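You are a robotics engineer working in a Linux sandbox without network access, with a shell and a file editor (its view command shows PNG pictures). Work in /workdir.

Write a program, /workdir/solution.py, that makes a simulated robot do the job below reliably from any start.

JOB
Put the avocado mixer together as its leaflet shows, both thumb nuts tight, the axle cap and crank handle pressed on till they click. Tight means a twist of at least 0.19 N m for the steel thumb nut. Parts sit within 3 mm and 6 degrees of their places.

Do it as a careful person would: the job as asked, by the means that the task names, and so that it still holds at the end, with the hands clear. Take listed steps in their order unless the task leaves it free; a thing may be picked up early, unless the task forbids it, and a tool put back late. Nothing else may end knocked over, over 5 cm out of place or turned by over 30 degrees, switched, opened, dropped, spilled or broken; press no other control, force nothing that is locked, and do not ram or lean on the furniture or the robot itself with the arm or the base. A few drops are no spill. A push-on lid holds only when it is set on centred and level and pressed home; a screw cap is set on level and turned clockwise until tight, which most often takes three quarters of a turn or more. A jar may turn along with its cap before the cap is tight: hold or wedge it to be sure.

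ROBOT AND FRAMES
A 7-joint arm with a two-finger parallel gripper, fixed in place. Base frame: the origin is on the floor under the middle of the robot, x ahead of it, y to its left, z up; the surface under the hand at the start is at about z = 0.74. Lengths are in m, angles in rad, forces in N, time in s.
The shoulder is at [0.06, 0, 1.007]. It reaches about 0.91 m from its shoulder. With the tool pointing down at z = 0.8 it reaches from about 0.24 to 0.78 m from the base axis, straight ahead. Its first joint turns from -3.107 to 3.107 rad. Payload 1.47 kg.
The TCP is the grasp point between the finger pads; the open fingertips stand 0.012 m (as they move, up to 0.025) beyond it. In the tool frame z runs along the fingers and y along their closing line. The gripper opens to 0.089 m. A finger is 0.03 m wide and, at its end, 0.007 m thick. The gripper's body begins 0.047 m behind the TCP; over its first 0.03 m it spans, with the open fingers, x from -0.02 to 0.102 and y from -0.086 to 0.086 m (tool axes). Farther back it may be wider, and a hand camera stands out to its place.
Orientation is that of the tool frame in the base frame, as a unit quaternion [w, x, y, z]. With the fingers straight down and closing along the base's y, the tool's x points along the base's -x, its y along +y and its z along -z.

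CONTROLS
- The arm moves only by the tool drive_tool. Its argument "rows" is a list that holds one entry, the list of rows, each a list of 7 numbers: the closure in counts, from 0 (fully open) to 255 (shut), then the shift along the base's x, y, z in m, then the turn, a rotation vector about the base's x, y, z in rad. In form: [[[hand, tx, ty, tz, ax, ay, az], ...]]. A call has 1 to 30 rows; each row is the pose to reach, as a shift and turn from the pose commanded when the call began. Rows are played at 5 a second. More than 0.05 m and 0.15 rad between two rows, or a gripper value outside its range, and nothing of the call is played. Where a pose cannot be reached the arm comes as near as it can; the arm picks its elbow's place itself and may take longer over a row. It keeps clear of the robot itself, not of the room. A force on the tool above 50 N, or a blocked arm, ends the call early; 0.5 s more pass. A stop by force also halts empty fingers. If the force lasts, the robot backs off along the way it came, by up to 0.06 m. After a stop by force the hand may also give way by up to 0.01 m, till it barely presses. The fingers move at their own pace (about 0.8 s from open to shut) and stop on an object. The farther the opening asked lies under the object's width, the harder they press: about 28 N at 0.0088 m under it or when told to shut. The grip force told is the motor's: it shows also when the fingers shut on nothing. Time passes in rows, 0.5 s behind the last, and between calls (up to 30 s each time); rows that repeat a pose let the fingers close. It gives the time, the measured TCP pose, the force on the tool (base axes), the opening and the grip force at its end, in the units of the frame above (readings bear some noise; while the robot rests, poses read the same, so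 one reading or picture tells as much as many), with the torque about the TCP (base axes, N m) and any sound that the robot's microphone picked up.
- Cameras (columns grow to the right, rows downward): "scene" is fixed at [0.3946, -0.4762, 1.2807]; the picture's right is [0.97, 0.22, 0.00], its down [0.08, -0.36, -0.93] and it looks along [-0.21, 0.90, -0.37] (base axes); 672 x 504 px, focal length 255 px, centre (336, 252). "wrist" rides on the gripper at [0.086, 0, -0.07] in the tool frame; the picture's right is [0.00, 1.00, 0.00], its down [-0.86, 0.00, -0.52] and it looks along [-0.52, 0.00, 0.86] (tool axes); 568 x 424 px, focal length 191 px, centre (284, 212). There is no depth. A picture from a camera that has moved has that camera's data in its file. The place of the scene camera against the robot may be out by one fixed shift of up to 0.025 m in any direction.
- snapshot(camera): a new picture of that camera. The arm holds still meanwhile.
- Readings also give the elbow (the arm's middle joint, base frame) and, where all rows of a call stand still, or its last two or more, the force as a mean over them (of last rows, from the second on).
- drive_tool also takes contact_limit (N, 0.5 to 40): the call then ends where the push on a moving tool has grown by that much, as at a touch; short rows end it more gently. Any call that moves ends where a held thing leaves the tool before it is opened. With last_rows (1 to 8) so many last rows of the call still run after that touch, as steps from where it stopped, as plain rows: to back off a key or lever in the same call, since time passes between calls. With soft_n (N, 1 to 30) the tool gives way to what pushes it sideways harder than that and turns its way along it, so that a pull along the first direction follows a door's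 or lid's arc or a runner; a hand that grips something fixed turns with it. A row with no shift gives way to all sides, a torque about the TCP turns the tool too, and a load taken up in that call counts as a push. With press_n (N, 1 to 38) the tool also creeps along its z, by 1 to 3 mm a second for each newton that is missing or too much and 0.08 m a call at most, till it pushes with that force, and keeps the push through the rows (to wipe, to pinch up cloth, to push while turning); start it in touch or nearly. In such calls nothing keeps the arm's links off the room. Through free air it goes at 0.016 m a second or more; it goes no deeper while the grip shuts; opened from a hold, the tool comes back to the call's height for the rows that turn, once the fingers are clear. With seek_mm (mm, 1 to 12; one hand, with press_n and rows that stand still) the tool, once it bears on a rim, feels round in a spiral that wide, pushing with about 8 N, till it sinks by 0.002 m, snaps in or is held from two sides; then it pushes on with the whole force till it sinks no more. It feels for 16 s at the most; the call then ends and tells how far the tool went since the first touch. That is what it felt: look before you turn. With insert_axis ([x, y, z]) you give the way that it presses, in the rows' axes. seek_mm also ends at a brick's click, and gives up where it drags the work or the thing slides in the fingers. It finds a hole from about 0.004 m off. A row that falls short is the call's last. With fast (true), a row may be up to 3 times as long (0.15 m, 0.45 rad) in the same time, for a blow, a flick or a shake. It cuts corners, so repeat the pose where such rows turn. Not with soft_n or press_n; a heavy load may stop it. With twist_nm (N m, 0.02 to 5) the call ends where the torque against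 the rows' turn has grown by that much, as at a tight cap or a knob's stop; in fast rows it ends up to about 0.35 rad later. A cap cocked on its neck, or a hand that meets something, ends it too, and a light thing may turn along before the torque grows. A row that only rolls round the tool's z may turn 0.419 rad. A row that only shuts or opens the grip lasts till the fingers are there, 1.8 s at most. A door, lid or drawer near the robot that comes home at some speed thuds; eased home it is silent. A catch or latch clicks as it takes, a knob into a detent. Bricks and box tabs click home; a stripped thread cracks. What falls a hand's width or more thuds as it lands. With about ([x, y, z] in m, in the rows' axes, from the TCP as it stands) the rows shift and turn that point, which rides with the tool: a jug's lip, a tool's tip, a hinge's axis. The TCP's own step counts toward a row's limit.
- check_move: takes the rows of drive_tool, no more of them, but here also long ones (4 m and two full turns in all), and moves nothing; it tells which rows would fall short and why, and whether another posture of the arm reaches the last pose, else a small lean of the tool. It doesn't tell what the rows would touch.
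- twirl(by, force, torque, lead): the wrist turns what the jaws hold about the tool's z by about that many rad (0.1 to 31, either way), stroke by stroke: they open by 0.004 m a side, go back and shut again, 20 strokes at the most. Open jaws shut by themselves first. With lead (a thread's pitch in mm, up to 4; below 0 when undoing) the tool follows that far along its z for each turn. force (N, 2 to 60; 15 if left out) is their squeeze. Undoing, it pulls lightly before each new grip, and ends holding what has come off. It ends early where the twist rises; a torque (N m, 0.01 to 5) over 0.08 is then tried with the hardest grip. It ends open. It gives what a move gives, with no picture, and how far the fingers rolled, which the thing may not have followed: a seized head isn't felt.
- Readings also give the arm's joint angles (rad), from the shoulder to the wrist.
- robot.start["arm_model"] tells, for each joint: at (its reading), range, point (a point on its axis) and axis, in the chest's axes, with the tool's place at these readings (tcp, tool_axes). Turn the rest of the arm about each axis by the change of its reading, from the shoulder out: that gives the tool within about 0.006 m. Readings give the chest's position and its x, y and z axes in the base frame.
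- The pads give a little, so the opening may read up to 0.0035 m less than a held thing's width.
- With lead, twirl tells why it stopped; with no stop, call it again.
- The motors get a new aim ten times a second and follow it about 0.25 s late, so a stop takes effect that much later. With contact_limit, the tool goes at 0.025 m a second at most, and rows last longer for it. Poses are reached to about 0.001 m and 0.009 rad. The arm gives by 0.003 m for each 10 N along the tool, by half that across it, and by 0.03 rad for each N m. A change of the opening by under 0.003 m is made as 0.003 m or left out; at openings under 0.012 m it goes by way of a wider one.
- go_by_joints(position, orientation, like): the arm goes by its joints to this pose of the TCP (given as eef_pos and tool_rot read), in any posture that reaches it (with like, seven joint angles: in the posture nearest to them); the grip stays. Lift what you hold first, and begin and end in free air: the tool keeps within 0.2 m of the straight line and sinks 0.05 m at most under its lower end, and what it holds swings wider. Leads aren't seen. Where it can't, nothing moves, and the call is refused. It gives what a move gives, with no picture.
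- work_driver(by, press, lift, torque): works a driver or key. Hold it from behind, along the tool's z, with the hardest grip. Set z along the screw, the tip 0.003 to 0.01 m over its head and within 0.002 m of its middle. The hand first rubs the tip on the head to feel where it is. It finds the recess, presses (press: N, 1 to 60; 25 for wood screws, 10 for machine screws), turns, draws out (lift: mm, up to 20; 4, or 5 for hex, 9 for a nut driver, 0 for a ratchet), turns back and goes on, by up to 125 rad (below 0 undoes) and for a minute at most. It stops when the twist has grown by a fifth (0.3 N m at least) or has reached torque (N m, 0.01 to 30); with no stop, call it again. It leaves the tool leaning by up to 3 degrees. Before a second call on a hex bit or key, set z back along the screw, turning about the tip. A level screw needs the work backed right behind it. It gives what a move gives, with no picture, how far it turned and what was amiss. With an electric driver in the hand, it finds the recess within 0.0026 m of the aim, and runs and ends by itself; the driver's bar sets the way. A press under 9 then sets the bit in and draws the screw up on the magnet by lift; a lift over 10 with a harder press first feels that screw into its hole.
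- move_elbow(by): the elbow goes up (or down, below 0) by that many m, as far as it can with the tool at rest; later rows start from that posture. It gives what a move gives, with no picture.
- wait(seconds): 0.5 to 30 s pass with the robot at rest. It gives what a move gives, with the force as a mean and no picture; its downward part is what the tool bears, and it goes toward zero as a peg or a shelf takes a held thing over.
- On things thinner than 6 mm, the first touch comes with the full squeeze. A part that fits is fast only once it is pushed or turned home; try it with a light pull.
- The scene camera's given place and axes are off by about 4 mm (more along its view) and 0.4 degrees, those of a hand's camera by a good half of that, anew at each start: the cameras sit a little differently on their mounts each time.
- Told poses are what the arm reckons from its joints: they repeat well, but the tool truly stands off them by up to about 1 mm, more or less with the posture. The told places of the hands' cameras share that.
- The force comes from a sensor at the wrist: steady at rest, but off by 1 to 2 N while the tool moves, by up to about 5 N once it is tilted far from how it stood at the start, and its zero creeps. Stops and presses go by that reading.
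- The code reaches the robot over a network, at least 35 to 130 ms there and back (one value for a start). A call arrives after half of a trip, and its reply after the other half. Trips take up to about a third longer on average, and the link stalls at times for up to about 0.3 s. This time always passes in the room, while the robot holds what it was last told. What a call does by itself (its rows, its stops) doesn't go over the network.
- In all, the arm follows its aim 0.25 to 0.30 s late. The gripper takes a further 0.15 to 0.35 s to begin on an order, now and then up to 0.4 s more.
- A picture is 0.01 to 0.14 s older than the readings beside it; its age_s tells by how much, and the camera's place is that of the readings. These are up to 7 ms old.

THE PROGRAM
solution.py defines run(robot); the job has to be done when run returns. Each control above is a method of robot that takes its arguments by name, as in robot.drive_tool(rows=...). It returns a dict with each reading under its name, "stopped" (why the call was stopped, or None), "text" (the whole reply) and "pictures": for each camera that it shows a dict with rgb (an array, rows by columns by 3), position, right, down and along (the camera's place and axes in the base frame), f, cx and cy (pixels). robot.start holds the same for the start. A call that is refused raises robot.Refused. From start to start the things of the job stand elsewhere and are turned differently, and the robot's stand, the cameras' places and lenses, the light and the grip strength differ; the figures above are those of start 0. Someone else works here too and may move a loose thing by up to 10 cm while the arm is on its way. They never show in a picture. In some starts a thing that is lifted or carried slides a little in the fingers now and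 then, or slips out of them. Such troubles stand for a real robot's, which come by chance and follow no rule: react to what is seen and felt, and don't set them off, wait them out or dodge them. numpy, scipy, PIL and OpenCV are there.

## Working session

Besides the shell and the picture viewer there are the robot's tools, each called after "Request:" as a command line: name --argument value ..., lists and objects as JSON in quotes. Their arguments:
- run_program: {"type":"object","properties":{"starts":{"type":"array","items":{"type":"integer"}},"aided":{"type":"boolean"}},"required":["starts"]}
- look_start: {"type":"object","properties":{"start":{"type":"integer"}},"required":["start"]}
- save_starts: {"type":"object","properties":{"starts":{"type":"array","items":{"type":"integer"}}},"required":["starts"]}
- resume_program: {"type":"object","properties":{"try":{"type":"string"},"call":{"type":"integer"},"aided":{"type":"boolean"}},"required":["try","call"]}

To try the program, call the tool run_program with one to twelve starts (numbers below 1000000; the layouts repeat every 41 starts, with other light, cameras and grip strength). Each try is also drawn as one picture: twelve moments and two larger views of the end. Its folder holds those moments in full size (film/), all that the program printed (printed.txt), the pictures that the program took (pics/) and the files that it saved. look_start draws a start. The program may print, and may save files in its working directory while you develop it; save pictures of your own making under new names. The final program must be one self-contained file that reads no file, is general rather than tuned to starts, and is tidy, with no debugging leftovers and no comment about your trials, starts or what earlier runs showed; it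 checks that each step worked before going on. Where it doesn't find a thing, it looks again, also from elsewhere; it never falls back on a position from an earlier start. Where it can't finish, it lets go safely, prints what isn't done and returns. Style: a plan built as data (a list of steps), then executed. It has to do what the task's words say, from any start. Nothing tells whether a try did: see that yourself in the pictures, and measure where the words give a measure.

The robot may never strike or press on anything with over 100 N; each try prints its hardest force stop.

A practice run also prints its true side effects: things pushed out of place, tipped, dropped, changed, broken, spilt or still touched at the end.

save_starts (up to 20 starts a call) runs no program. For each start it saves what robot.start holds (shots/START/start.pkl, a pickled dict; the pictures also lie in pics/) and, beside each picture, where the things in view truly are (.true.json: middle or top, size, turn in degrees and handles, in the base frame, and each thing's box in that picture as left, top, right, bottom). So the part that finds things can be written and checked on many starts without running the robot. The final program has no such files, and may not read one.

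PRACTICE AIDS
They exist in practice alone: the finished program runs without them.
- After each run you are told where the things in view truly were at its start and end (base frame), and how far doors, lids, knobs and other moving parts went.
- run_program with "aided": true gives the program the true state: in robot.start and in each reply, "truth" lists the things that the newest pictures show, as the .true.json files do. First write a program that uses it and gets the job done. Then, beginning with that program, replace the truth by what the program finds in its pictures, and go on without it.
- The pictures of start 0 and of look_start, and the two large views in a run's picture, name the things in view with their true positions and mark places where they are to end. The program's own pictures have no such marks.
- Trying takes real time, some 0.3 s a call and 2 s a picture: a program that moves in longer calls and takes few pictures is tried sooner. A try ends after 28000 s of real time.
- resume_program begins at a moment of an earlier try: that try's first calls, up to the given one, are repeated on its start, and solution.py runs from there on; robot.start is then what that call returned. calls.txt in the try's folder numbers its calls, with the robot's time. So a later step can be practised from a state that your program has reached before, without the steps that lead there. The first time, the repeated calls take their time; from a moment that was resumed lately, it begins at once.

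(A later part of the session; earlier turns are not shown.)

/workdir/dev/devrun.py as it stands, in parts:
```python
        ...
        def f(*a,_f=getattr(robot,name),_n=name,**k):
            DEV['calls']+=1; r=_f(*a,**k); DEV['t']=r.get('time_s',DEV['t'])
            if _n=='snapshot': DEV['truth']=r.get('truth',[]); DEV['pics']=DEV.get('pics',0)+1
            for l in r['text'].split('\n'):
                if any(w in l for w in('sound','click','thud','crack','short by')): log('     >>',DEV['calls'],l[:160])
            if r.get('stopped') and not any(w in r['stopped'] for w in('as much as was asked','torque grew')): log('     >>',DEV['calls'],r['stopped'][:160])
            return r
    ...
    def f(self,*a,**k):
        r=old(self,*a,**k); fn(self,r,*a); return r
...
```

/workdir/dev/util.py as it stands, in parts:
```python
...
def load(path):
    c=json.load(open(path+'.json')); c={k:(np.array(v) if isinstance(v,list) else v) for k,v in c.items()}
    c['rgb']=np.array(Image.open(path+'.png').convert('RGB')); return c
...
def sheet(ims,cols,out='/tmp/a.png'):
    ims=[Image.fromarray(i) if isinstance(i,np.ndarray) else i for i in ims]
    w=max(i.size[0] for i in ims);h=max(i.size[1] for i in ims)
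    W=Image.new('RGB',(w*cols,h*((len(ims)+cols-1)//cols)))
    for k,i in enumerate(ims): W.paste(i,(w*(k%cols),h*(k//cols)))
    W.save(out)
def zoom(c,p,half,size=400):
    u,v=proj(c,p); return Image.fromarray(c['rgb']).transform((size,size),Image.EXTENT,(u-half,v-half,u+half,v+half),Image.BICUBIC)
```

```bash
cd /workdir/runs/019_start0; cat log.txt | cut -c1-170
```

```text
   search top plate 0.64
calibration [-2.39 -0.33  0.86] [-4.1  1.7  1. ] missing []
   stand jump 0.2 fit 0.62
pulls 0 []
== 0 bowl call 36 t=77 cpu=26
   search bowl 0.67
   located c40 p17 [0.301 0.689 0.778] r 0.73 fit 0.69 ERR [ 0.6 -0.1 -0. ] tilt 0/0
   plan bowl 7 0.1 pitch -0 4.5 [ 27.2 -47.   64.5] roll -37 44
   there? 0.75 of 0.75, fit 0.69 [ 0.  -0.8  0. ]
   picked w 4.3 [-0.1 -0.   0.1] [-0.2 -0.   0.2]
   hold 0.62 0.75 [0.1 0.3 0.4] [-0.2 -0.   1.5] [-0.1 -0.4  0. ] [-0.4 -0.  -0. ]
   in hand c47 p19 ERR [ 0.1 -0.6 -1.1] tilt 1/1
   stand stayed? 0.53 of 0.62
   gap -1.7 [0.7 0.4] [-0.  -0.1  1.8] clicks 0
   stand jump 0.5 fit 0.58
   seated? 0.78 0.68 [-0.1  1.6 -0.7] [ 0.8 -2.3  2.3] tilt 1.3
   seat c57 p21 ERR [ 0.4 -0.8 -0. ] tilt 0/0 stand ERR [ 0.4 -0.8 -0. ] tilt 0/0 dyaw -0.1
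== 1 paddle call 57 t=116 cpu=27
   located c61 p23 [0.109 0.57  0.82 ] r 0.57 fit 0.68 ERR [ 0.6  0.1 -0. ] tilt 0/0 dyaw -0.5
   plan paddle 7 0.1 pitch 0 8.66 [  0.    0.  128.5] roll -35 -20
   there? 0.57 of 0.57, fit 0.68 [0. 0. 0.]
   picked w 8.4 [-0.4 -0.  -0.8] [0.4 0.1 0.3]
   hold 0.57 0.57 [1.4 0.2 0.8] [-0.1  0.3  2.8] [ 0.1 -0.4 -0. ] [ 0.2 -0.1 -0. ]
   in hand c68 p25 ERR [ 0.2 -0.3  1.5] tilt 0/1 dyaw -0.3
   stand stayed? 0.55 of 0.58
   gap 1.2 [0.3 0.2] [0.7 0.2 0.9] clicks 0
   stand jump 0.7 fit 0.57
   seated? 0.70 0.70 [-0.1 -0.2  0.2] [-0.1 -0.1  0.4] tilt 0.1
   seat c77 p27 ERR [ 0.2  0.4 -0. ] tilt 0/0 dyaw -0.4 stand ERR [ 0.2 -0.6 -0. ] tilt 0/0 dyaw -0.1
== 2 splash guard call 77 t=150 cpu=29
   search splash guard 0.60
   located c82 p29 [0.546 0.288 0.751] r 0.56 fit 0.74 ERR [ 0.  -0.4  0.5] tilt 0/0
   plan splash guard 7 1.0 pitch 0 26 [ 0.   0.  16.8] roll -1 -5
   there? 0.74 of 0.74, fit 0.74 [0.8 0.  0. ]
   picked w 25.9 [ 0.2 -0.   0.3] [-0.2  0.2  0.6]
   hold 0.67 0.67 [ 0.  -0.6  0.7] [-0.  -0.6  0.7] [ 0.1 -0.7  0. ] [ 0.1 -0.7  0. ]
   in hand c90 p31 ERR [ 1.3 -1.1  0.1] tilt 0/0
   stand stayed? 0.51 of 0.57
   gap -0.0 [0.2 0.1] [0.1 0.3 0.9] clicks 0
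   stand jump 0.1 fit 0.57
   seated? 0.78 0.78 [ 0.8  0.1 -0.7] [ 0.8  0.1 -0.7] tilt 0.1
   seat c99 p33 ERR [ 0.2 -0.7  0.5] tilt 0/0 stand ERR [ 0.2 -0.5 -0. ] tilt 0/0 dyaw -0.1
== 3 gear deck call 99 t=190 cpu=30
   search gear deck 0.55
   located c103 p35 [0.331 0.338 0.759] r 0.43 fit 0.66 ERR [ 0.3 -0.  -1.6] tilt 0/0 dyaw -0.2
   plan gear deck 7 2.7 pitch 0 44 [35.   0.   7.8] roll 87 73
   there? 0.68 of 0.68, fit 0.66 [0. 0. 0.]
   picked w 44.0 [-0.1 -0.   0.1] [0.3 0.3 0.3]
   hold 0.67 0.67 [-0.3  0.1  0.1] [-0.3  0.1  0.1] [ 0.  -0.1 -0. ] [ 0.  -0.1 -0. ]
   in hand c110 p37 ERR [ 0.7 -0.2 -1.7] tilt 0/0 dyaw 0.2
   stand stayed? 0.00 of 0.57
   stand jump 0.3 fit 0.55
   hold 0.67 0.67 [-0.2  0.5 -0. ] [-0.2  0.5 -0. ] [ 0.  -0.2 -0. ] [ 0.  -0.2 -0. ]
   in hand c116 p40 ERR [ 0.6 -0.4 -1.5] tilt 0/0 dyaw -0.4
   stand stayed? 0.00 of 0.55
   gap -1.7 [-0.1  0.1] [0.  0.2 1.7] clicks 0
   stand jump 0.8 fit 0.50
   seated? 0.67 0.67 [-0.2  0.  -1.6] [-0.2  0.  -1.6] tilt 0.9
   seat c125 p42 ERR [ 0.4 -0.7 -0. ] tilt 0/0 dyaw -0.0 stand ERR [ 0.4 -0.7 -0. ] tilt 0/0 dyaw -0.2
== 4 bushing call 125 t=232 cpu=32
   search bushing 0.67
   located c130 p44 [0.477 0.006 0.749] r 0.42 fit 0.78 ERR [ 0. -1. -0.] tilt 0/0
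   plan bushing 7 1.1 pitch 0 22 [ 0.   0.  14.8] roll -31 -6
   there? 0.67 of 0.67, fit 0.78 [0.8 0.  0. ]
   picked w 21.9 [-0.1  0.   0.6] [0.1 0.3 0. ]
   hold 0.68 0.68 [0.2 0.4 0.6] [-0.4  0.4  1.3] [ 0.  0. -0.] [ 0.  -0.3  0. ]
   in hand c137 p46 ERR [ 0.3 -0.6 -0.7] tilt 0/1
   stand stayed? 0.51 of 0.50
   gap 8.2 [0.1 0.2] [-0.3 -0.6  1.1] clicks 0
   press 14 gap 7.9 [-0.6 -0.9  5.4] clicks 0
   press 14 gap 7.4 [-1.6 -0.9  7.4] clicks 0
   press 14 gap 6.4 [-2.  -1.9  9.4] clicks 0
   press 14 gap 6.4 [-2.6 -2.5 11.1] clicks 0
   press 21 gap 6.3 [-4.  -4.2 15.4] clicks 0
   press 21 gap 4.4 [-2.8 -2.3 15.3] clicks 0
   press 21 gap 4.3 [-3.3 -2.7 17.3] clicks 0
   press 28 gap 4.2 [-3.4 -3.7 21.4] clicks 0
   press 28 gap 3.8 [-4.2 -4.7 23.7] clicks 0
   press 28 gap 2.6 [-2.3 -2.  22.2] clicks 0
   press 28 gap 1.4 [-2.7 -2.4 23.5] clicks 0
   press 28 gap 0.6 [-2.4 -2.4 23.5] clicks 0
   press 28 gap -0.4 [-1.5 -1.9 23.9] clicks 0
   press 28 gap -0.4 [-2.  -2.6 25.6] clicks 0
   stand jump 0.7 fit 0.49
   seated? 0.69 0.69 [ 0.1  0.2 -1.1] [-0.   0.2 -0.8] tilt 0.4
   seat c167 p48 ERR [ 0.3 -1.  -0. ] tilt 0/0 stand ERR [ 0.5 -1.  -0. ] tilt 0/0 dyaw -0.2
== 5 short axle call 167 t=301 cpu=33
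   located c171 p50 [0.445 0.193 0.773] r 0.43 fit 0.58 ERR [ 1.2 -0.2  0.5] tilt 0/0
   plan short axle 7 0.5 pitch 0 8 [ 0.   0.  44.5] roll 70 -2
   there? 0.61 of 0.61, fit 0.58 [-0.8  0.8  0. ]
   picked w 8.1 [0.  0.  0.1] [ 0.1  0.3 -0.1]
   hold 0.55 0.56 [0.7 0.  0.4] [ 0.1 -0.   1. ] [ 0.1 -0.6  0. ] [ 0.1 -0.3  0. ]
   in hand c178 p52 ERR [ 0.8 -1.3  0. ] tilt 0/0
   stand stayed? 0.50 of 0.49
   gap -0.2 [0.1 0.2] [-0.2 -0.2  0.9] clicks 0
   stand jump 0.7 fit 0.52
   seated? 0.49 0.50 [ 0.2 -0.3 -1.4] [ 0.2 -0.3 -0.7] tilt 0.1
   seat c187 p54 ERR [0.7 0.1 0.5] tilt 0/0 stand ERR [ 0.4 -0.7 -0. ] tilt 0/0 dyaw -0.2
== 6 crank axle call 187 t=334 cpu=34
   located c191 p56 [0.463 0.148 0.792] r 0.43 fit 0.46 ERR [ 0.6 -0.5  0.5] tilt 0/0 dyaw -4.0
   plan crank axle 7 0.4 pitch 0 8.66 [ 0.  0. 70.] roll -3 75
   there? 0.50 of 0.50, fit 0.46 [0.8 0.  0. ]
   picked w 8.4 [ 0.1 -0.   0.5] [-0.2  0.6 -0. ]
   hold 0.49 0.49 [0.5 0.3 0.5] [-0.1  0.3  1.9] [ 0.1 -1.1 -0. ] [ 0.1  2.7 -0. ]
   in hand c198 p58 ERR [ 0.5 -0.6  0.1] tilt 0/0 dyaw 0.7
   stand stayed? 0.58 of 0.52
   gap 0.4 [0.  0.2] [0.2 0.3 1.1] clicks 0
   stand jump 0.7 fit 0.53
   seated? 0.46 0.45 [ 0.2 -0.5 -0.6] [ 0.2 -0.3 -0.1] tilt 0.1
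   seat c207 p60 ERR [ 0.3  0.7 -0. ] tilt 0/0 dyaw -0.6 stand ERR [ 0.3 -0.4 -0. ] tilt 0/0 dyaw -0.2
== 7 small gear call 207 t=367 cpu=36
   search small gear 0.54
   located c211 p62 [0.176 0.646 0.75 ] r 0.66 fit 0.66 ERR [ 1.1 -0.1  0.5] tilt 0/0 dyaw 29.8
   plan small gear 7 2.5 pitch 0 16 [ 0.   0.  15.5] roll 35 68
   there? 0.03 of 0.09, fit 0.66 [-6.4 -4.8 -0. ]
  TROUBLE it has been moved
   search small gear 0.00
   not at small gear [0.176 0.646 0.75 ] 0
   search small gear 0.54
   located c226 p69 [0.249 0.579 0.75 ] r 0.61 fit 0.67 ERR [ 0.3 -0.5  0.5] tilt 0/0 dyaw 29.9
   plan small gear 7 2.5 pitch 0 16 [ 0.   0.  15.5] roll -12 68
   there? 0.55 of 0.55, fit 0.67 [0.  0.8 0. ]
   picked w 15.7 [0. 0. 0.] [-0.1  0.4  0.1]
   hold 0.48 0.48 [0.1 0.4 0.3] [0.1 0.4 0.3] [0.  0.7 0. ] [0.  0.7 0. ]
   in hand c233 p71 ERR [-0.4 -0.5  0.2] tilt 0/0 dyaw -29.3
   stand stayed? 0.58 of 0.53
   gap -0.2 [0.6 0.1] [ 0.5 -0.1  0.4] clicks 0
   stand jump 0.1 fit 0.53
   seated? 0.58 0.58 [ 0.3  0.2 -1. ] [ 0.3  0.3 -0.5] tilt 0.6
   seat c242 p73 ERR [ 0.5 -0.9  0.5] tilt 0/0 dyaw 29.6 stand ERR [ 0.3 -0.5 -0. ] tilt 0/0 dyaw -0.1
== 8 double gear call 242 t=416 cpu=39
   search double gear 0.47
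   located c246 p75 [0.165 0.292 0.758] r 0.31 fit 0.51 ERR [ 0.7 -0.1  0.2] tilt 0/0
   plan double gear 7 4.0 pitch 0 16 [ 0.  0. 32.] roll 19 72
   there? 0.50 of 0.50, fit 0.51 [0.  0.8 0. ]
   picked w 15.7 [ 0.1 -0.   0.1] [ 0.3 -0.   0.3]
   hold 0.44 0.45 [ 0.4 -0.1  0.5] [-0.1 -0.1  1.1] [ 0.   0.3 -0. ] [ 0.   1.4 -0. ]
   in hand c253 p77 ERR [ 1.  -0.9  0.1] tilt 0/0
   stand stayed? 0.57 of 0.53
   gap 0.0 [0.4 0.2] [-0.2 -0.2  0.5] clicks 0
   stand jump 0.2 fit 0.54
   seated? 0.44 0.44 [ 0.8 -0.1  0.1] [0.8 0.1 0.7] tilt 0.5
   seat c262 p79 ERR [-0.3 -0.8  0.2] tilt 0/0 stand ERR [ 0.3 -0.4 -0. ] tilt 0/0 dyaw -0.1
== 9 drive gear call 262 t=449 cpu=41
   search drive gear 0.46
   located c268 p81 [0.352 0.108 0.758] r 0.31 fit 0.52 ERR [ 0.2 -0.3  0.2] tilt 0/0 dyaw -29.2
   plan drive gear 7 4.0 pitch 0 16 [ 0.  0. 32.] roll -23 -0
   there? 0.48 of 0.48, fit 0.52 [0.8 0.  0. ]
   picked w 15.9 [0.3 0.  0.2] [-0.1  0.2  0.4]
   hold 0.39 0.40 [0.7 0.1 0.3] [0.2 0.1 1. ] [-0.   0.4  0. ] [0.  1.9 0. ]
   in hand c275 p83 ERR [ 1.3 -0.4  0.8] tilt 0/0 dyaw -30.0
   stand stayed? 0.52 of 0.54
   gap 0.0 [0.5 0. ] [-0.4 -0.8  0.6] clicks 0
   stand jump 0.3 fit 0.55
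   seated? 0.39 0.39 [ 0.4 -0.6 -0.6] [ 0.3 -0.4  0.2] tilt 0.4
   seat c284 p85 ERR [0.6 0.4 0.2] tilt 0/0 dyaw -29.1 stand ERR [ 0.2 -0.3 -0. ] tilt 0/0 dyaw -0.1
== 10 first sleeve call 284 t=486 cpu=43
   search first sleeve 0.56
   located c288 p87 [0.453 0.054 0.759] r 0.40 fit 0.64 ERR [ 0.8 -0.7 -0. ] tilt 0/0
   plan first sleeve 7 2.5 pitch 0 17 [ 0.  0. 30.] roll 7 1
   there? 0.71 of 0.71, fit 0.64 [0.8 0.  0. ]
   picked w 16.7 [-0.3  0.  -0.2] [-0.   0.3  0.4]
   hold 0.52 0.53 [0.3 0.6 0.6] [-0.3  0.6  1.2] [ 0.  -0.5 -0. ] [ 0.  -0.2  0. ]
   in hand c295 p89 ERR [ 0.6  0.5 -0.4] tilt 0/0
   stand stayed? 0.52 of 0.55
   gap 0.1 [-0.3  0.5] [-0.4 -0.4  0.4] clicks 0
   stand jump 0.8 fit 0.52
   seated? 0.60 0.59 [-0.5  0.3 -0.9] [-0.5  0.3 -0.5] tilt 0.1
   seat c305 p91 ERR [ 1.  -0.9 -0. ] tilt 0/0 stand ERR [ 0.4 -0.7 -0. ] tilt 0/0 dyaw -0.1
== 11 second sleeve call 305 t=523 cpu=44
   search second sleeve 0.57
   located c309 p93 [0.569 0.172 0.759] r 0.54 fit 0.65 ERR [ 0.9 -0.4 -0. ] tilt 0/0
   plan second sleeve 7 2.8 pitch 0 17 [ 0.  0. 30.] roll -4 65
   there? 0.69 of 0.69, fit 0.65 [0.8 0.  0. ]
   picked w 16.7 [0.1 0.  0.4] [0.1 0.6 0.4]
   hold 0.57 0.57 [-0.1  0.4  0.3] [-0.1  0.4  0.3] [ 0. -0.  0.] [ 0. -0.  0.]
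   in hand c316 p95 ERR [ 0.4  0.1 -0.1] tilt 0/0
   stand stayed? 0.54 of 0.52
   gap -0.2 [-0.2  0.7] [ 0.2 -0.6  0.5] clicks 0
   stand jump 0.6 fit 0.54
   seated? 0.58 0.60 [ 0.2  0.2 -0.9] [ 0.2  0.3 -0.3] tilt 0.3
   seat c325 p97 ERR [ 0.5 -0.3 -0. ] tilt 0/0 stand ERR [ 0.2 -0.4 -0. ] tilt 0/0 dyaw -0.1
== 12 top plate call 325 t=558 cpu=46
   search top plate 0.64
   located c329 p99 [0.278 0.287 0.758] r 0.36 fit 0.83 ERR [ 0.6  0.3 -0. ] tilt 0/0 dyaw -0.2
   plan top plate 7 1.5 pitch 0 34 [0. 0. 4.] roll 81 69
   there? 0.79 of 0.79, fit 0.83 [0. 0. 0.]
   picked w 34.0 [-0.1 -0.   0.1] [0.3 0.6 0.6]
   hold 0.88 0.88 [-0.6 -0.   1.1] [-0.6 -0.   1.2] [-0. -0. -0.] [-0.  -0.1 -0. ]
   in hand c336 p101 ERR [0.3 0.4 0.1] tilt 0/0 dyaw 0.1
   stand stayed? 0.57 of 0.54
   gap 0.1 [0.1 0.1] [-0.2  0.   1.4] clicks 0
   stand jump 0.5 fit 0.51
   seated? 0.86 0.86 [ 0.2 -0.1 -1.2] [ 0.2 -0.1 -1.1] tilt 0.2
   seat c345 p103 ERR [ 0.3 -0.7 -0. ] tilt 0/0 dyaw -0.1 stand ERR [ 0.3 -0.7 -0. ] tilt 0/0 dyaw -0.1
== 13 first nut call 345 t=587 cpu=47
   search first nut 0.64
   located c349 p105 [0.668 0.169 0.747] r 0.63 fit 0.71 ERR [ 0.8 -0.  -0.4] tilt 0/0
   plan first nut 7 0.6 pitch 0 26 [0.  0.  8.4] roll -1 1
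   there? 0.65 of 0.65, fit 0.71 [0.8 0.  0. ]
   picked w 25.1 [-0.4  0.   0.3] [0.5 0.6 0.6]
   hold 0.65 0.66 [0.5 0.1 0.4] [0.  0.1 1. ] [ 0.   0.6 -0. ] [ 0.   0.3 -0. ]
   in hand c356 p107 ERR [ 0.7 -0.8 -0.2] tilt 0/0
   stand stayed? 0.53 of 0.51
   gap 6.6 [-0.1  0. ] [-0.4 -0.3  0.4] clicks 0
   stroke 260 from 130 lean 0
   turn 260 0.11 False 0.01 [-1.7  1.4  3.4] [0.  0.4 0. ]
   turn 260 0.11 False 0.01 [-2.2  1.8  2. ] [-0.   0.3  0. ]
   turn 260 0.11 False 0.0 [-2.4  0.4  0.4] [0.  0.4 0. ]
   turn 260 0.11 False -0.01 [-1.8  2.2 -0.2] [-0.  -0.3  0. ]
   turn 260 0.11 False 0.01 [-2.   1.8  0.6] [ 0.  -0.1  0. ]
   turn 260 0.11 False 0.01 [-1.1  3.8  1.4] [-0.  0.  0.]
   turn 260 0.11 False 0.01 [-0.4  3.3  0.5] [0. 0. 0.]
   turn 260 0.11 False 0.01 [0.3 0.7 2.4] [ 0. -0.  0.]
   turn 84 0.11 True -0.05 [ 0.4 -0.7  0.1] [-0.  -0.2  0. ]
   turn 1 0.27 True -0.14 [ 1.  -0.2  0.1] [-0.  -0.4  0. ]
   turn 26 0.27 True -0.13 [0.2 0.7 0.3] [0.1 0.1 0. ]
   stand jump 0.4 fit 0.50
   seated? 0.54 0.56 [-0.2  0.4 -0.5] [-0.2  0.5 -0.2] tilt 0.8
   seat c434 p109 ERR [ 0.2 -0.9  0.6] tilt 0/0 stand ERR [ 0.5 -0.8 -0. ] tilt 0/0 dyaw -0.1
== 14 second nut call 434 t=746 cpu=49
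   search second nut 0.69
   located c438 p111 [0.549 0.071 0.747] r 0.49 fit 0.77 ERR [ 0.2 -0.2 -0.4] tilt 0/0
   plan second nut 7 0.7 pitch 0 26 [0.  0.  8.4] roll 7 79
   there? 0.69 of 0.69, fit 0.77 [0.8 0.  0. ]
   picked w 25.9 [-0.   0.  -0.5] [0.  0.3 0.6]
   hold 0.56 0.56 [ 0.8 -0.   0.8] [-0.1  0.   1.8] [0.  1.1 0. ] [ 0.   0.9 -0. ]
   in hand c445 p113 ERR [0.7 0.6 0.5] tilt 0/0
   stand stayed? 0.52 of 0.50
   gap 7.5 [-0.7  0.5] [-0.5 -0.   1.1] clicks 0
   stroke 85 from 120 lean 0
   turn 85 0.11 False -0.01 [-0.7 -0.1  2.6] [-0.1 -0.1  0. ]
   turn 85 0.11 False 0.01 [-2.6 -1.2  1.2] [-0.  0.  0.]
   turn 85 0.11 False 0.02 [-2.9 -1.8  2.5] [0. 0. 0.]
   turn 85 0.11 False 0.02 [-3.4 -1.2  3. ] [-0. -0.  0.]
   turn 85 0.11 False 0.03 [-3.3 -3.   2.7] [0.  0.1 0. ]
   turn 85 0.11 False 0.01 [-3.6 -2.   2.9] [-0.  -0.1  0. ]
   turn 85 0.11 False 0.01 [-3.3 -2.   2.5] [-0.  -0.2  0. ]
   turn 85 0.11 False 0.0 [ 0.  -0.4  0.3] [-0.2 -0.3  0. ]
   turn 85 0.11 False -0.02 [-0.6  0.   2.6] [0.1 0.1 0. ]
   turn 85 0.11 False 0.02 [-3.3 -4.4  2.8] [0.1 0.2 0. ]
   turn 85 0.11 False 0.02 [-3.2 -1.2  2.9] [-0.  0.  0.]
   turn 85 0.11 False 0.02 [-3.  -2.9  0.4] [0.1 0.2 0. ]
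   turn 85 0.11 False 0.02 [-1.8 -1.8  0.4] [-0.1 -0.1  0. ]
   turn 85 0.11 False 0.02 [-3.2 -0.9  3.1] [0.  0.1 0. ]
   turn 85 0.11 False 0.01 [-2.8 -2.   2.8] [0. 0. 0.]
   turn 85 0.11 False 0.02 [-2.8 -1.5  3.2] [-0.  0.  0.]
   turn 85 0.11 False 0.02 [-3.2 -3.1  2.9] [-0. -0.  0.]
   turn 85 0.11 False 0.02 [-1.9 -1.7  0.4] [ 0. -0.  0.]
   turn 85 0.11 False 0.01 [-3.3 -2.6  3.4] [0.1 0.2 0. ]
   turn 85 0.11 False 0.01 [-3.3 -2.1  3.1] [-0.  -0.1  0. ]
   turn 85 0.11 False 0.02 [-2.6 -1.8  2.6] [-0.  -0.1  0. ]
   turn 85 0.11 False -0.01 [-1.9 -1.5  1.3] [0.  0.1 0. ]
   turn 85 0.11 False 0.02 [-2.6 -2.   2.7] [0. 0. 0.]
   turn 85 0.11 False 0.01 [-2.9 -3.2  3.2] [0.  0.1 0. ]
   turn 85 0.11 False -0.03 [-1.1 -0.8  2.5] [-0.2 -0.3  0. ]
   turn 31 0.11 True -0.17 [0.4 0.2 0.4] [-0.  0.  0.]
   turn 9 0.27 True -0.15 [-0.6 -0.   0.6] [0.  0.1 0. ]
   turn 9 0.27 True -0.16 [-0.5  0.3  0.3] [-0.  -0.1  0. ]
   stand jump 0.9 fit 0.55
   seated? 0.55 0.53 [ 0.2 -1.  -2.1] [ 0.1 -0.7 -1.5] tilt 2.0
   seat c625 p115 ERR [ 0.4 -0.5  0.6] tilt 0/0 stand ERR [ 0.3 -0.6 -0. ] tilt 0/0 dyaw -0.2
== 15 crank arm call 625 t=1016 cpu=51
   search crank arm 0.41
   located c631 p117 [-0.043  0.499  0.754] r 0.51 fit 0.54 ERR [ 0.8  0.5 -0.2] tilt 18/19 dyaw -0.4
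   plan crank arm 7 1.6 pitch 0 20 [ 0.  0. 19.] roll -47 -106
   there? 0.54 of 0.54, fit 0.54 [0.8 0.8 0. ]
   picked w 20.0 [-0.1  0.   0.1] [-0.6  0.8  0.6]
   hold 0.58 0.59 [ 0.7 -0.3  0.6] [ 0.2 -0.3  1.1] [-0.1  0.3 -0.1] [-0.1  0.1 -0.1]
   in hand c638 p119 ERR [-0.   1.1 -0.2] tilt 0/1 dyaw 0.2
   stand stayed? 0.56 of 0.55
   gap 23.6 [0.3 0.2] [-1.3 -0.2  0.7] clicks 0
   twist 7 3.2
   twist -7 3.1
   twist 14 3.1
   twist -14 3.1
   twist 21 1.7
   twist -21 2.9
   twist 28 -4.6
   gap -1.0 [-0.1 -0.4] [-0.5 -0.3  0.2] clicks 0
   stand jump 0.4 fit 0.56
   seated? 0.64 0.64 [ 0.   0.3 -0.5] [ 0.   0.3 -0.4] tilt 1.4
   seat c665 p121 ERR [0.1 0.5 1. ] tilt 0/2 dyaw -0.7 stand ERR [ 0.2 -0.5 -0. ] tilt 0/0 dyaw -0.3
== 16 handle call 665 t=1079 cpu=54
   search handle 0.51
   located c669 p123 [0.614 0.089 0.751] r 0.56 fit 0.59 
   plan handle 7 inf
   plan handle 31 3.8 pitch -45 25.6 [ 0.  0. 31.] roll -23 78
   there? 0.56 of 0.56, fit 0.59 [ 0.8 -0.8  0. ]
   picked w 25.7 [ 0.4  0.  -0. ] [1.8 0.2 1.8]
   search handle 0.58
   located c684 p126 [0.611 0.093 0.76 ] r 0.56 fit 0.62 
   plan handle 7 0.0 pitch 0 25.6 [ 0.  0. 31.] roll 5 -5
   there? 0.61 of 0.61, fit 0.62 [0.8 0.  0. ]
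   picked w 25.7 [ 0.5  0.  -0.5] [-0.1  0.2  0.1]
   hold 0.60 0.59 [ 0.6  0.6 -0.1] [0.2 0.6 0.5] [-0.  -0.5 -0. ] [-0.  -0.4 -0. ]
   in hand c691 p128 
   stand stayed? 0.57 of 0.56
   gap 0.3 [0.2 0.2] [-0.9  0.8  1.8] clicks 0
   press 14 gap -2.1 [-0.8  0.2  5.1] clicks 0
   press 14 gap -2.7 [-1.2  0.6  8.2] clicks 0
   press 14 gap -2.9 [-1.5  0.5  9.6] clicks 0
   press 14 gap -3.2 [-1.3  1.  10.8] clicks 0
   press 21 gap -4.0 [-2.4  0.9 13.4] clicks 0
   press 21 gap -4.2 [-2.7  1.2 16. ] clicks 0
   press 21 gap -4.7 [-2.5  1.1 17.1] clicks 0
   press 21 gap -4.9 [-2.7  0.8 19.6] clicks 0
   press 28 gap -4.8 [-2.9  0.7 22.1] clicks 0
   press 28 gap -4.9 [-2.2  1.6 23.2] clicks 0
   press 28 gap -5.1 [-2.8  0.9 25.7] clicks 0
   press 35 gap -5.7 [-2.5  0.8 27.6] clicks 0
   press 35 gap -6.1 [-3.2  0.8 30.4] clicks 0
   press 35 gap -6.2 [-3.2  0.9 31.6] clicks 0
   press 42 gap -6.5 [-2.7  0.7 35.1] clicks 0
   press 42 gap -6.7 [-3.2  1.3 37.7] clicks 0
   press 42 gap -7.0 [-2.3  1.5 38.8] clicks 0
  TROUBLE it did not click
   press 14 gap -3.2 [-1.6  0.7  5.7] clicks 0
   press 14 gap -3.7 [-2.   0.2  8.4] clicks 0
   press 14 gap -3.9 [-2.3  0.7  9.9] clicks 0
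   press 14 gap -4.2 [-2.5  0.6 11.1] clicks 0
   press 21 gap -4.6 [-2.1  0.5 14.4] clicks 0
   press 21 gap -4.8 [-2.3  0.9 17. ] clicks 0
   press 21 gap -4.9 [-2.4  0.8 18.3] clicks 0
   press 28 gap -4.9 [-2.6  0.7 20.7] clicks 0
   press 28 gap -5.1 [-2.2  0.8 23.1] clicks 0
   press 28 gap -5.2 [-2.6  0.7 25.4] clicks 0
   press 35 gap -5.9 [-2.1  0.8 27.3] clicks 0
   press 35 gap -6.2 [-2.3  1.1 30.3] clicks 0
   press 35 gap -6.3 [-2.3  1.  31.6] clicks 0
   press 42 gap -6.8 [-1.9  0.9 35. ] clicks 0
   press 42 gap -7.0 [-2.5  1.2 37.6] clicks 0
   press 42 gap -7.2 [-2.5  1.1 38.9] clicks 0
  TROUBLE it did not click
   press 14 gap -3.4 [-1.2  0.8  5.8] clicks 0
   press 14 gap -3.9 [-1.7  0.2  8.7] clicks 0
   press 14 gap -4.1 [-2.1  0.6 10.3] clicks 0
   press 21 gap -4.3 [-2.6  0.7 13.8] clicks 0
   press 21 gap -4.7 [-3.1  1.  16.4] clicks 0
   press 21 gap -4.9 [-2.3  1.  17.4] clicks 0
   press 28 gap -5.2 [-3.1  0.9 21.4] clicks 0
   press 28 gap -5.4 [-2.6  1.2 23.6] clicks 0
   press 28 gap -5.5 [-2.6  1.  24.9] clicks 0
   press 35 gap -6.0 [-3.5  0.5 28.2] clicks 0
   press 35 gap -6.2 [-2.7  1.4 29.6] clicks 0
   press 35 gap -6.4 [-2.9  1.  32.2] clicks 0
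   press 42 gap -6.7 [-2.8  1.6 35.4] clicks 0
   press 42 gap -7.2 [-2.6  1.9 37. ] clicks 0
   press 42 gap -7.5 [-3.1  1.3 39.6] clicks 0
  TROUBLE it did not click
   press 14 gap -3.8 [-1.1  0.9  5.6] clicks 0
   press 14 gap -4.4 [-1.9  0.2  8.5] clicks 0
   press 14 gap -4.6 [-2.2  0.6 10. ] clicks 0
   press 21 gap -5.0 [-2.7  0.6 13.7] clicks 0
   press 21 gap -5.3 [-2.2  1.1 16.2] clicks 0
   press 21 gap -5.3 [-2.3  0.8 17.6] clicks 0
   press 28 gap -5.7 [-2.8  0.7 21.4] clicks 0
   press 28 gap -5.9 [-3.2  1.  23.7] clicks 0
   press 28 gap -6.0 [-2.3  0.9 24.7] clicks 0
   press 35 gap -6.6 [-3.   0.5 28.1] clicks 0
   press 35 gap -6.8 [-2.1  1.2 29.5] clicks 0
   press 35 gap -6.8 [-2.5  0.8 32.1] clicks 0
   press 42 gap -7.2 [-2.   1.8 35.6] clicks 0
   press 42 gap -7.3 [-2.3  1.1 37.2] clicks 0
   press 42 gap -7.6 [-2.7  0.8 39.6] clicks 0
  TROUBLE it did not click
   press 14 gap -4.1 [-1.2  0.7  5.3] clicks 0
   press 14 gap -4.7 [-1.7  0.2  8.2] clicks 0
   press 14 gap -4.8 [-2.   0.5  9.7] clicks 0
   press 14 gap -5.1 [-2.4  0.3 12.2] clicks 0
   press 21 gap -5.2 [-2.6  0.3 14.7] clicks 0
   press 21 gap -5.5 [-2.3  0.7 17.2] clicks 0
   press 28 gap -5.7 [-2.8  0.4 20.9] clicks 0
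   press 28 gap -5.9 [-3.3  0.8 23.4] clicks 0
   press 28 gap -6.2 [-2.1  1.  24.6] clicks 0
   press 35 gap -7.0 [-3.3  0.8 28.2] clicks 0
   press 35 gap -7.1 [-2.6  1.  29.4] clicks 0
   press 35 gap -7.2 [-2.8  0.7 31.9] clicks 0
   press 42 gap -7.2 [-3.4 -0.  35.4] clicks 0
   press 42 gap -7.3 [-2.7  0.9 36.6] clicks 0
   press 42 gap -7.9 [-3.   0.7 39.2] clicks 0
   press 42 gap -8.0 [-1.8  1.  39.1] clicks 0
  TROUBLE it did not click
```

View /workdir/runs/019_start0/film.png

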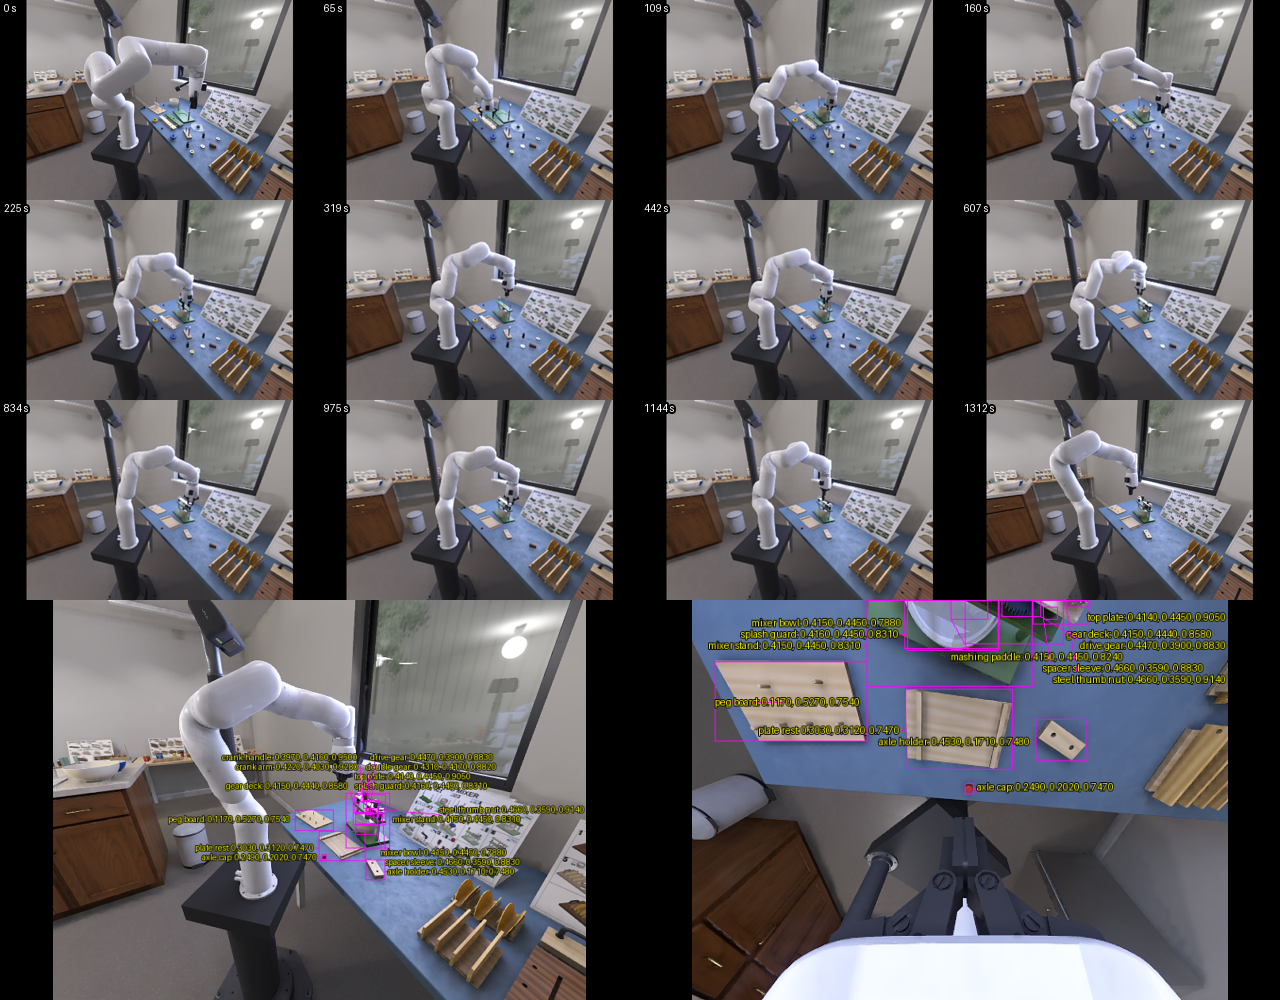

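```bash
cd /workdir/runs/019_start0; ls; ls film | head -20; ls pics | tail -8; sed -n 690,700p calls.txt | cut -c1-250; grep -rhi "sound\|click\|thud" ../0*/printed.txt ../0*/calls.txt ../019*/log.txt | grep -v "clicks 0\|did not click" | sort | uniq -c | sort -rn | head
```

```text
calls.txt
film
film.png
log.txt
maps.npz
pics
printed.txt
solution.py
state0.pkl
state1.pkl
state10.pkl
state11.pkl
state12.pkl
state13.pkl
state14.pkl
state15.pkl
state16.pkl
state2.pkl
state3.pkl
state4.pkl
state5.pkl
state6.pkl
state7.pkl
state8.pkl
state9.pkl
00_0s.png
01_65s.png
02_109s.png
03_160s.png
04_225s.png
05_319s.png
06_442s.png
07_607s.png
08_834s.png
09_975s.png
10_1144s.png
11_1312s.png
735_wrist.json
735_wrist.png
737_wrist.json
737_wrist.png
739_wrist.json
739_wrist.png
744_wrist.json
744_wrist.png
690 1127.3 s drive_tool
691 1127.4 s snapshot
692 1128.7 s drive_tool
693 1129.7 s wait
694 1131.7 s drive_tool
695 1133.7 s drive_tool
696 1135.1 s drive_tool
697 1136.5 s drive_tool
698 1137.5 s drive_tool
699 1138.7 s drive_tool
700 1139.9 s wait
```

```bash
cd /workdir/runs/019_start6; grep -n "" log.txt | sed -n '/== 15/,$p' | head -48 | cut -c1-150; cat ../../dev/util.py
```

```text
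248:== 15 crank arm call 596 t=1004 cpu=54
249:   search crank arm 0.35
250:   located c600 p107 [0.342 0.547 0.754] r 0.62 fit 0.48 ERR [ 0.6 -1.6 -0.5] tilt 19/19 dyaw -0.3
251:   plan crank arm 7 2.9 pitch 0 20 [ 0.  0. 17.] roll 50 92
252:   there? 0.50 of 0.50, fit 0.48 [0.  0.8 0. ]
253:   picked w 20.0 [-0.2 -0.  -0.2] [ 0.6 -0.3  0.2]
254:   hold 0.34 0.35 [-0.2 -0.1 -0.8] [ 0.4 -0.2 -1.4] [-0.   0.3  0.3] [-0.   1.5  0.2]
255:   in hand c607 p109 ERR [-0.6  2.2  0.3] tilt 0/3 dyaw -3.4
256:   stand stayed? 0.53 of 0.52
257:   gap 23.3 [0.8 0.4] [-0.1  0.1  0.4] clicks 0
258:   twist 7 2.7
259:   twist -7 2.8
260:   twist 14 2.5
261:   twist -14 2.8
262:   twist 21 -4.8
263:   gap -0.7 [0.1 0.2] [0.  0.3 1.1] clicks 0
264:   stand jump 0.4 fit 0.52
265:   seated? 0.61 0.61 [-0.1  0.1 -0.8] [-0.1  0.1 -0.6] tilt 0.6
266:   seat c630 p111 ERR [-1.   0.3  1. ] tilt 0/2 dyaw -0.2 stand ERR [-0.8 -0.6 -0. ] tilt 0/0 dyaw 0.2
267:== 16 handle call 630 t=1060 cpu=56
268:   search handle 0.51
269:   located c634 p113 [0.665 0.132 0.751] r 0.62 fit 0.59 
270:   plan handle 7 inf
271:   plan handle 31 7.3 pitch 55 25.6 [ 0.   0.  31.8] roll -130 -43
272:   there? 0.61 of 0.61, fit 0.59 [0.8 0.8 0. ]
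273:   picked w 26.0 [0.1 0.  0. ] [ 0.3 -0.9  0.2]
274:   search handle 0.54
275:   located c648 p116 [0.645 0.128 0.76 ] r 0.60 fit 0.60 
276:   plan handle 7 0.0 pitch 0 25.6 [ 0.  0. 31.] roll 3 1
277:   there? 0.60 of 0.60, fit 0.60 [0.8 0.8 0. ]
278:   picked w 25.5 [ 0.2  0.  -0.2] [ 0.8 -0.8  0.3]
279:   hold 0.48 0.47 [ 0.2 -0.2 -0.2] [ 0.3 -0.2 -0.2] [ 0.1 -0.7  0. ] [ 0.1 -0.9 -0. ]
280:   in hand c655 p118 
281:   stand stayed? 0.53 of 0.52
282:   gap -0.6 [-0.2  0.4] [-1.1  0.1  1.4] clicks 0
283:   press 14 gap -1.9 [-0.4  0.3  5.2] clicks 0
284:   press 14 gap -2.1 [-1.5  0.1  8.2] clicks 0
285:   press 14 gap -2.5 [-1.3  0.6  9.4] clicks 0
286:   press 14 gap -3.1 [-1.3  0.8 10.4] clicks 0
287:   press 14 gap -3.3 [-1.7  0.9 12. ] clicks 0
288:   press 21 gap -4.5 [-2.4  0.5 14.1] clicks 0
289:   press 21 gap -4.7 [-3.2  0.6 16.8] clicks 0
290:   press 21 gap -4.4 [-3.2  0.3 18.2] clicks 0
291:   press 28 gap -4.7 [-2.8  0.4 20.6] clicks 0
292:   press 28 gap -5.1 [-3.8  0.6 24.6] clicks 0
293:   press 35 gap -5.9 [-3.   1.  26.8] clicks 0
294:   press 35 gap -6.1 [-3.1  0.6 29.6] clicks 0
295:   press 35 gap -6.3 [-2.9  1.4 31.8] clicks 0
import json,pickle,numpy as np
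from PIL import Image
def load(path):
    c=json.load(open(path+'.json')); c={k:(np.array(v) if isinstance(v,list) else v) for k,v in c.items()}
    c['rgb']=np.array(Image.open(path+'.png').convert('RGB')); return c
def ray(c,u,v):
    d=c['along']+c['right']*(u-c['cx'])/c['f']+c['down']*(v-c['cy'])/c['f']; return d/np.linalg.norm(d)
def hit(c,u,v,z):
    d=ray(c,u,v); return c['position']+d*(z-c['position'][2])/d[2]
def proj(c,p):
    q=np.asarray(p)-c['position']; z=q@c['along']; return np.stack([c['cx']+c['f']*(q@c['right'])/z,c['cy']+c['f']*(q@c['down'])/z],-1)
def sheet(ims,cols,out='/tmp/a.png'):
    ims=[Image.fromarray(i) if isinstance(i,np.ndarray) else i for i in ims]
    w=max(i.size[0] for i in ims);h=max(i.size[1] for i in ims)
    W=Image.new('RGB',(w*cols,h*((len(ims)+cols-1)//cols)))
    for k,i in enumerate(ims): W.paste(i,(w*(k%cols),h*(k//cols)))
    W.save(out)
def zoom(c,p,half,size=400):
    u,v=proj(c,p); return Image.fromarray(c['rgb']).transform((size,size),Image.EXTENT,(u-half,v-half,u+half,v+half),Image.BICUBIC)
```

```bash
cd /workdir/runs/019_start2; sed -n '/== 1 /,$p' log.txt | head -16 | cut -c1-190; echo ------; cd ../019_start1; grep -v "^   in hand\|^   search\|there?" log.txt | head -70 | cut -c1-200
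```

```text
== 1 paddle call 54 t=119 cpu=29
   located c58 p23 [0.186 0.548 0.82 ] r 0.56 fit 0.66 ERR [1.8 0.2 0. ] tilt 0/0 dyaw -0.1
   plan paddle 7 0.1 pitch 0 8.66 [  0.    0.  128.5] roll -32 -3
   there? 0.56 of 0.56, fit 0.66 [0. 0. 0.]
   picked w 8.4 [-0.3  0.  -0.3] [-0.5 -0.2  0. ]
     >> 64 stopped in row 5: the held thing left the tool; the commanded pose is now the measured one
  TROUBLE it slipped out of the fingers
   search paddle 0.03
   not at paddle [0.187 0.546 0.757] 2
   search paddle 0.11
   not at paddle [0.765 0.285 0.748] 3
   search paddle 0.11
   not at paddle [0.749 0.304 0.747] 4
   search paddle 0.14
   not at paddle [0.796 0.25  0.748] 5
   search paddle 0.08
------
calibration [-0.07 -4.17  6.26] [2.4 1.3 5.1] missing []
   stand jump 0.7 fit 0.60
pulls 164 [(-1, 270), (1, 210), (1, 210), (1, 210), (1, 210), (1, 210), (1, 210), (1, 210), (1, 180), (1, 180), (-1, 210)]
   dragged [-0.7  7.8 -0.2] [-0.03, 0.05, 0.07]  w 7.5
   stand jump 0.7 fit 0.58
pulls 154 [(-1, 270), (1, 210), (1, 210), (1, 180), (1, 210), (1, 210), (1, 210), (1, 180), (1, 210), (1, 180), (-1, 180)]
   dragged [-1.2  8.  -0.4] [0.09, 0.08, 0.05]  w 7.5
   stand jump 1.5 fit 0.58
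pulls 144 [(1, 210), (1, 210), (1, 210), (1, 180), (1, 210), (1, 210), (1, 210), (1, 210), (1, 180), (-1, 180)]
   dragged [ 1.4  8.2 -0.2] [0.1, 0.0, 0.11]  w 7.5
   stand jump 22.8 fit 0.60
pulls 88 [(1, 180), (1, 180), (1, 210), (1, 210), (1, 240), (1, 240), (1, 210), (1, 180), (1, 150)]
   dragged [ 1.3  6.6 -0.1] [0.03, -0.07, 0.07]  w 7.5
   stand jump 15.5 fit 0.59
pulls 42 [(1, 180), (1, 210), (1, 180)]
   dragged [ 5.3  0.6 -0.2] [-0.08, 0.03, 0.12]  w 7.5
   stand jump 11.8 fit 0.59
pulls 0 []
== 0 bowl call 94 t=216 cpu=40
   located c98 p27 [0.461 0.562 0.778] r 0.69 fit 0.68 ERR [-0.3 -0.1 -0. ] tilt 0/0
   plan bowl 7 0.1 pitch 0 4.5 [-47.   27.1  64.5] roll 1 -66
   picked w 4.8 [ 0.1 -0.   0.1] [ 0.1  0.5 -0.3]
   hold 0.57 0.58 [-0.3 -0.7  0.3] [-0.4 -0.6  0.8] [0.2 0.1 0. ] [-0.1  0.2  0. ]
   stand stayed? 0.52 of 0.59
   gap 0.4 [0.7 0.9] [ 0.2 -0.   1.3] clicks 0
   stand jump 0.2 fit 0.59
   seated? 0.65 0.65 [ 0.5 -0.8 -0.1] [ 0.6 -0.7 -0.1] tilt 0.3
   seat c116 p31 ERR [-0.1  1.3 -0. ] tilt 0/0 stand ERR [-0.1  0.3 -0. ] tilt 0/0 dyaw 0.4
== 1 paddle call 116 t=263 cpu=41
   located c120 p33 [0.29  0.443 0.82 ] r 0.50 fit 0.60 ERR [-0.5  0.5 -0. ] tilt 0/0 dyaw 0.1
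   plan paddle 7 0.0 pitch 0 8.66 [  0.    0.  128.5] roll -17 -4
   picked w 8.4 [-0.4  0.  -0.2] [ 0.3  0.4 -0.4]
   hold 0.34 0.34 [0.4 0.2 0.1] [0.4 0.2 0.1] [-0.2 -0.6  0. ] [-0.2 -0.6  0. ]
   stand stayed? 0.56 of 0.59
   gap 0.2 [0.5 0.7] [ 0.  -0.   0.8] clicks 0
   stand jump 0.2 fit 0.58
   seated? 0.68 0.68 [ 0.3 -0.4  0.7] [ 0.3 -0.4  0.9] tilt 0.1
   seat c136 p37 ERR [-0.   0.4 -0. ] tilt 0/0 dyaw 0.4 stand ERR [-0.   0.4 -0. ] tilt 0/0 dyaw 0.4
== 2 splash guard call 136 t=296 cpu=42
   located c140 p39 [0.754 0.16  0.752] r 0.71 fit 0.72 ERR [-0.2  0.1  0.5] tilt 0/0
   plan splash guard 7 1.9 pitch 0 26 [ 0.   0.  16.8] roll 2 -4
   picked w 26.1 [-0.3 -0.  -0.6] [ 0.1  0.3 -0.6]
   hold 0.68 0.68 [ 0.6 -0.2  0.2] [ 0.6 -0.2  0.2] [-0.1 -0.9 -0. ] [-0.1 -1.   0. ]
   stand stayed? 0.56 of 0.58
   gap -0.1 [-0.2  0.4] [-0.2 -0.   0.7] clicks 0
   stand jump 0.2 fit 0.57
   seated? 0.81 0.81 [0.1 0.9 0.2] [0.1 0.9 0.2] tilt 0.4
   seat c156 p43 ERR [ 0.  -1.   0.5] tilt 0/0 stand ERR [-0.1  0.5 -0. ] tilt 0/0 dyaw 0.4
== 3 gear deck call 156 t=333 cpu=43
   located c160 p45 [0.525 0.259 0.755] r 0.53 fit 0.38 ERR [-13.3  10.   -0.6] tilt 5/5 dyaw 0.1
   plan gear deck 7 7.8 pitch 0 44 [0. 0. 9.] roll -65 -94
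   picked w 44.4 [ 0.3 -0.   0.3] [0.6 1.2 1.8]
   hold 0.38 0.38 [-0.8 -0.1  0.5] [0.6 0.6 3.5] [ 0.  -0.2  0.5] [ 0.1  2.1 -0. ]
   stand stayed? 0.00 of 0.57
   stand jump 0.3 fit 0.56
   hold 0.38 0.34 [-0.3  0.1  0. ] [0.6 0.4 1.2] [-0.  -0.1  0.3] [ 0.1  3.1 -0.4]
   stand stayed? 0.00 of 0.56
   gap 69.4 [-0.1 -0.1] [-0.3 -0.1  1.5] clicks 0
     >> 180 stopped in row 5: it sank and bears again, or is held from two sides; the commanded pose is now the measured one
   seek stopped in row 5: it sank and bears again, or is held from two sides; 
   gap 40.8 [-0.8 -2.6] [-0.2 -0.1  1.4] clicks 0
   stand jump 0.4 fit 0.57
   seated? 0.08 0.17 [ 1.3 -1.9  0.7] [-0.1  0.4 50.8] tilt 2.3
   seat c191 p52 ERR [ 58.  108.4  94. ] tilt 0/178 dyaw -28.2 stand ERR [ 0.   0.4 -0. ] tilt 0/0 dyaw 0.4
  TROUBLE it does not sit in its place
   located c200 p56 [0.516 0.269 0.762] r 0.53 fit 0.43 ERR [ 32.1 -16.1  -1.8] tilt 3/178 dyaw -179.8
   plan gear deck 7 5.6 pitch 0 44 [-35.    0.    7.8] roll -55 84
   picked w 44.1 [-0.2  0.  -0.3] [ 0.3  0.2 -0.6]
   hold 0.35 0.35 [ 0.6 -0.3 -0.6] [ 0.6 -0.3 -0.6] [0.  0.3 0. ] [0.  0.3 0. ]
   stand stayed? 0.62 of 0.57
```

```bash
cd /workdir/dev; grep -h "true\|Leaflet\|click" -i ../runs/010_start0/printed.txt | head -5; python - <<'E'
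from util import *
import glob
fs=sorted(glob.glob('/workdir/runs/019_start0/pics/*_wrist.png'))
print([f[-13:-10] for f in fs[-12:]])
cs=[load(f[:-4]) for f in fs[-10:]]
p=np.array([.397,.416,.95])
ims=[zoom(cs[0],[.422,.403,.93],70),zoom(cs[1],[.422,.403,.93],70)]+[zoom(c,[.614,.089,.755],45) for c in cs[2:7]]+[zoom(c,[.397,.416,.97],80) for c in cs[7:]]
sheet(ims,4)
E
```

```text
['682', '685', '690', '715', '717', '719', '722', '725', '735', '737', '739', '744']
```

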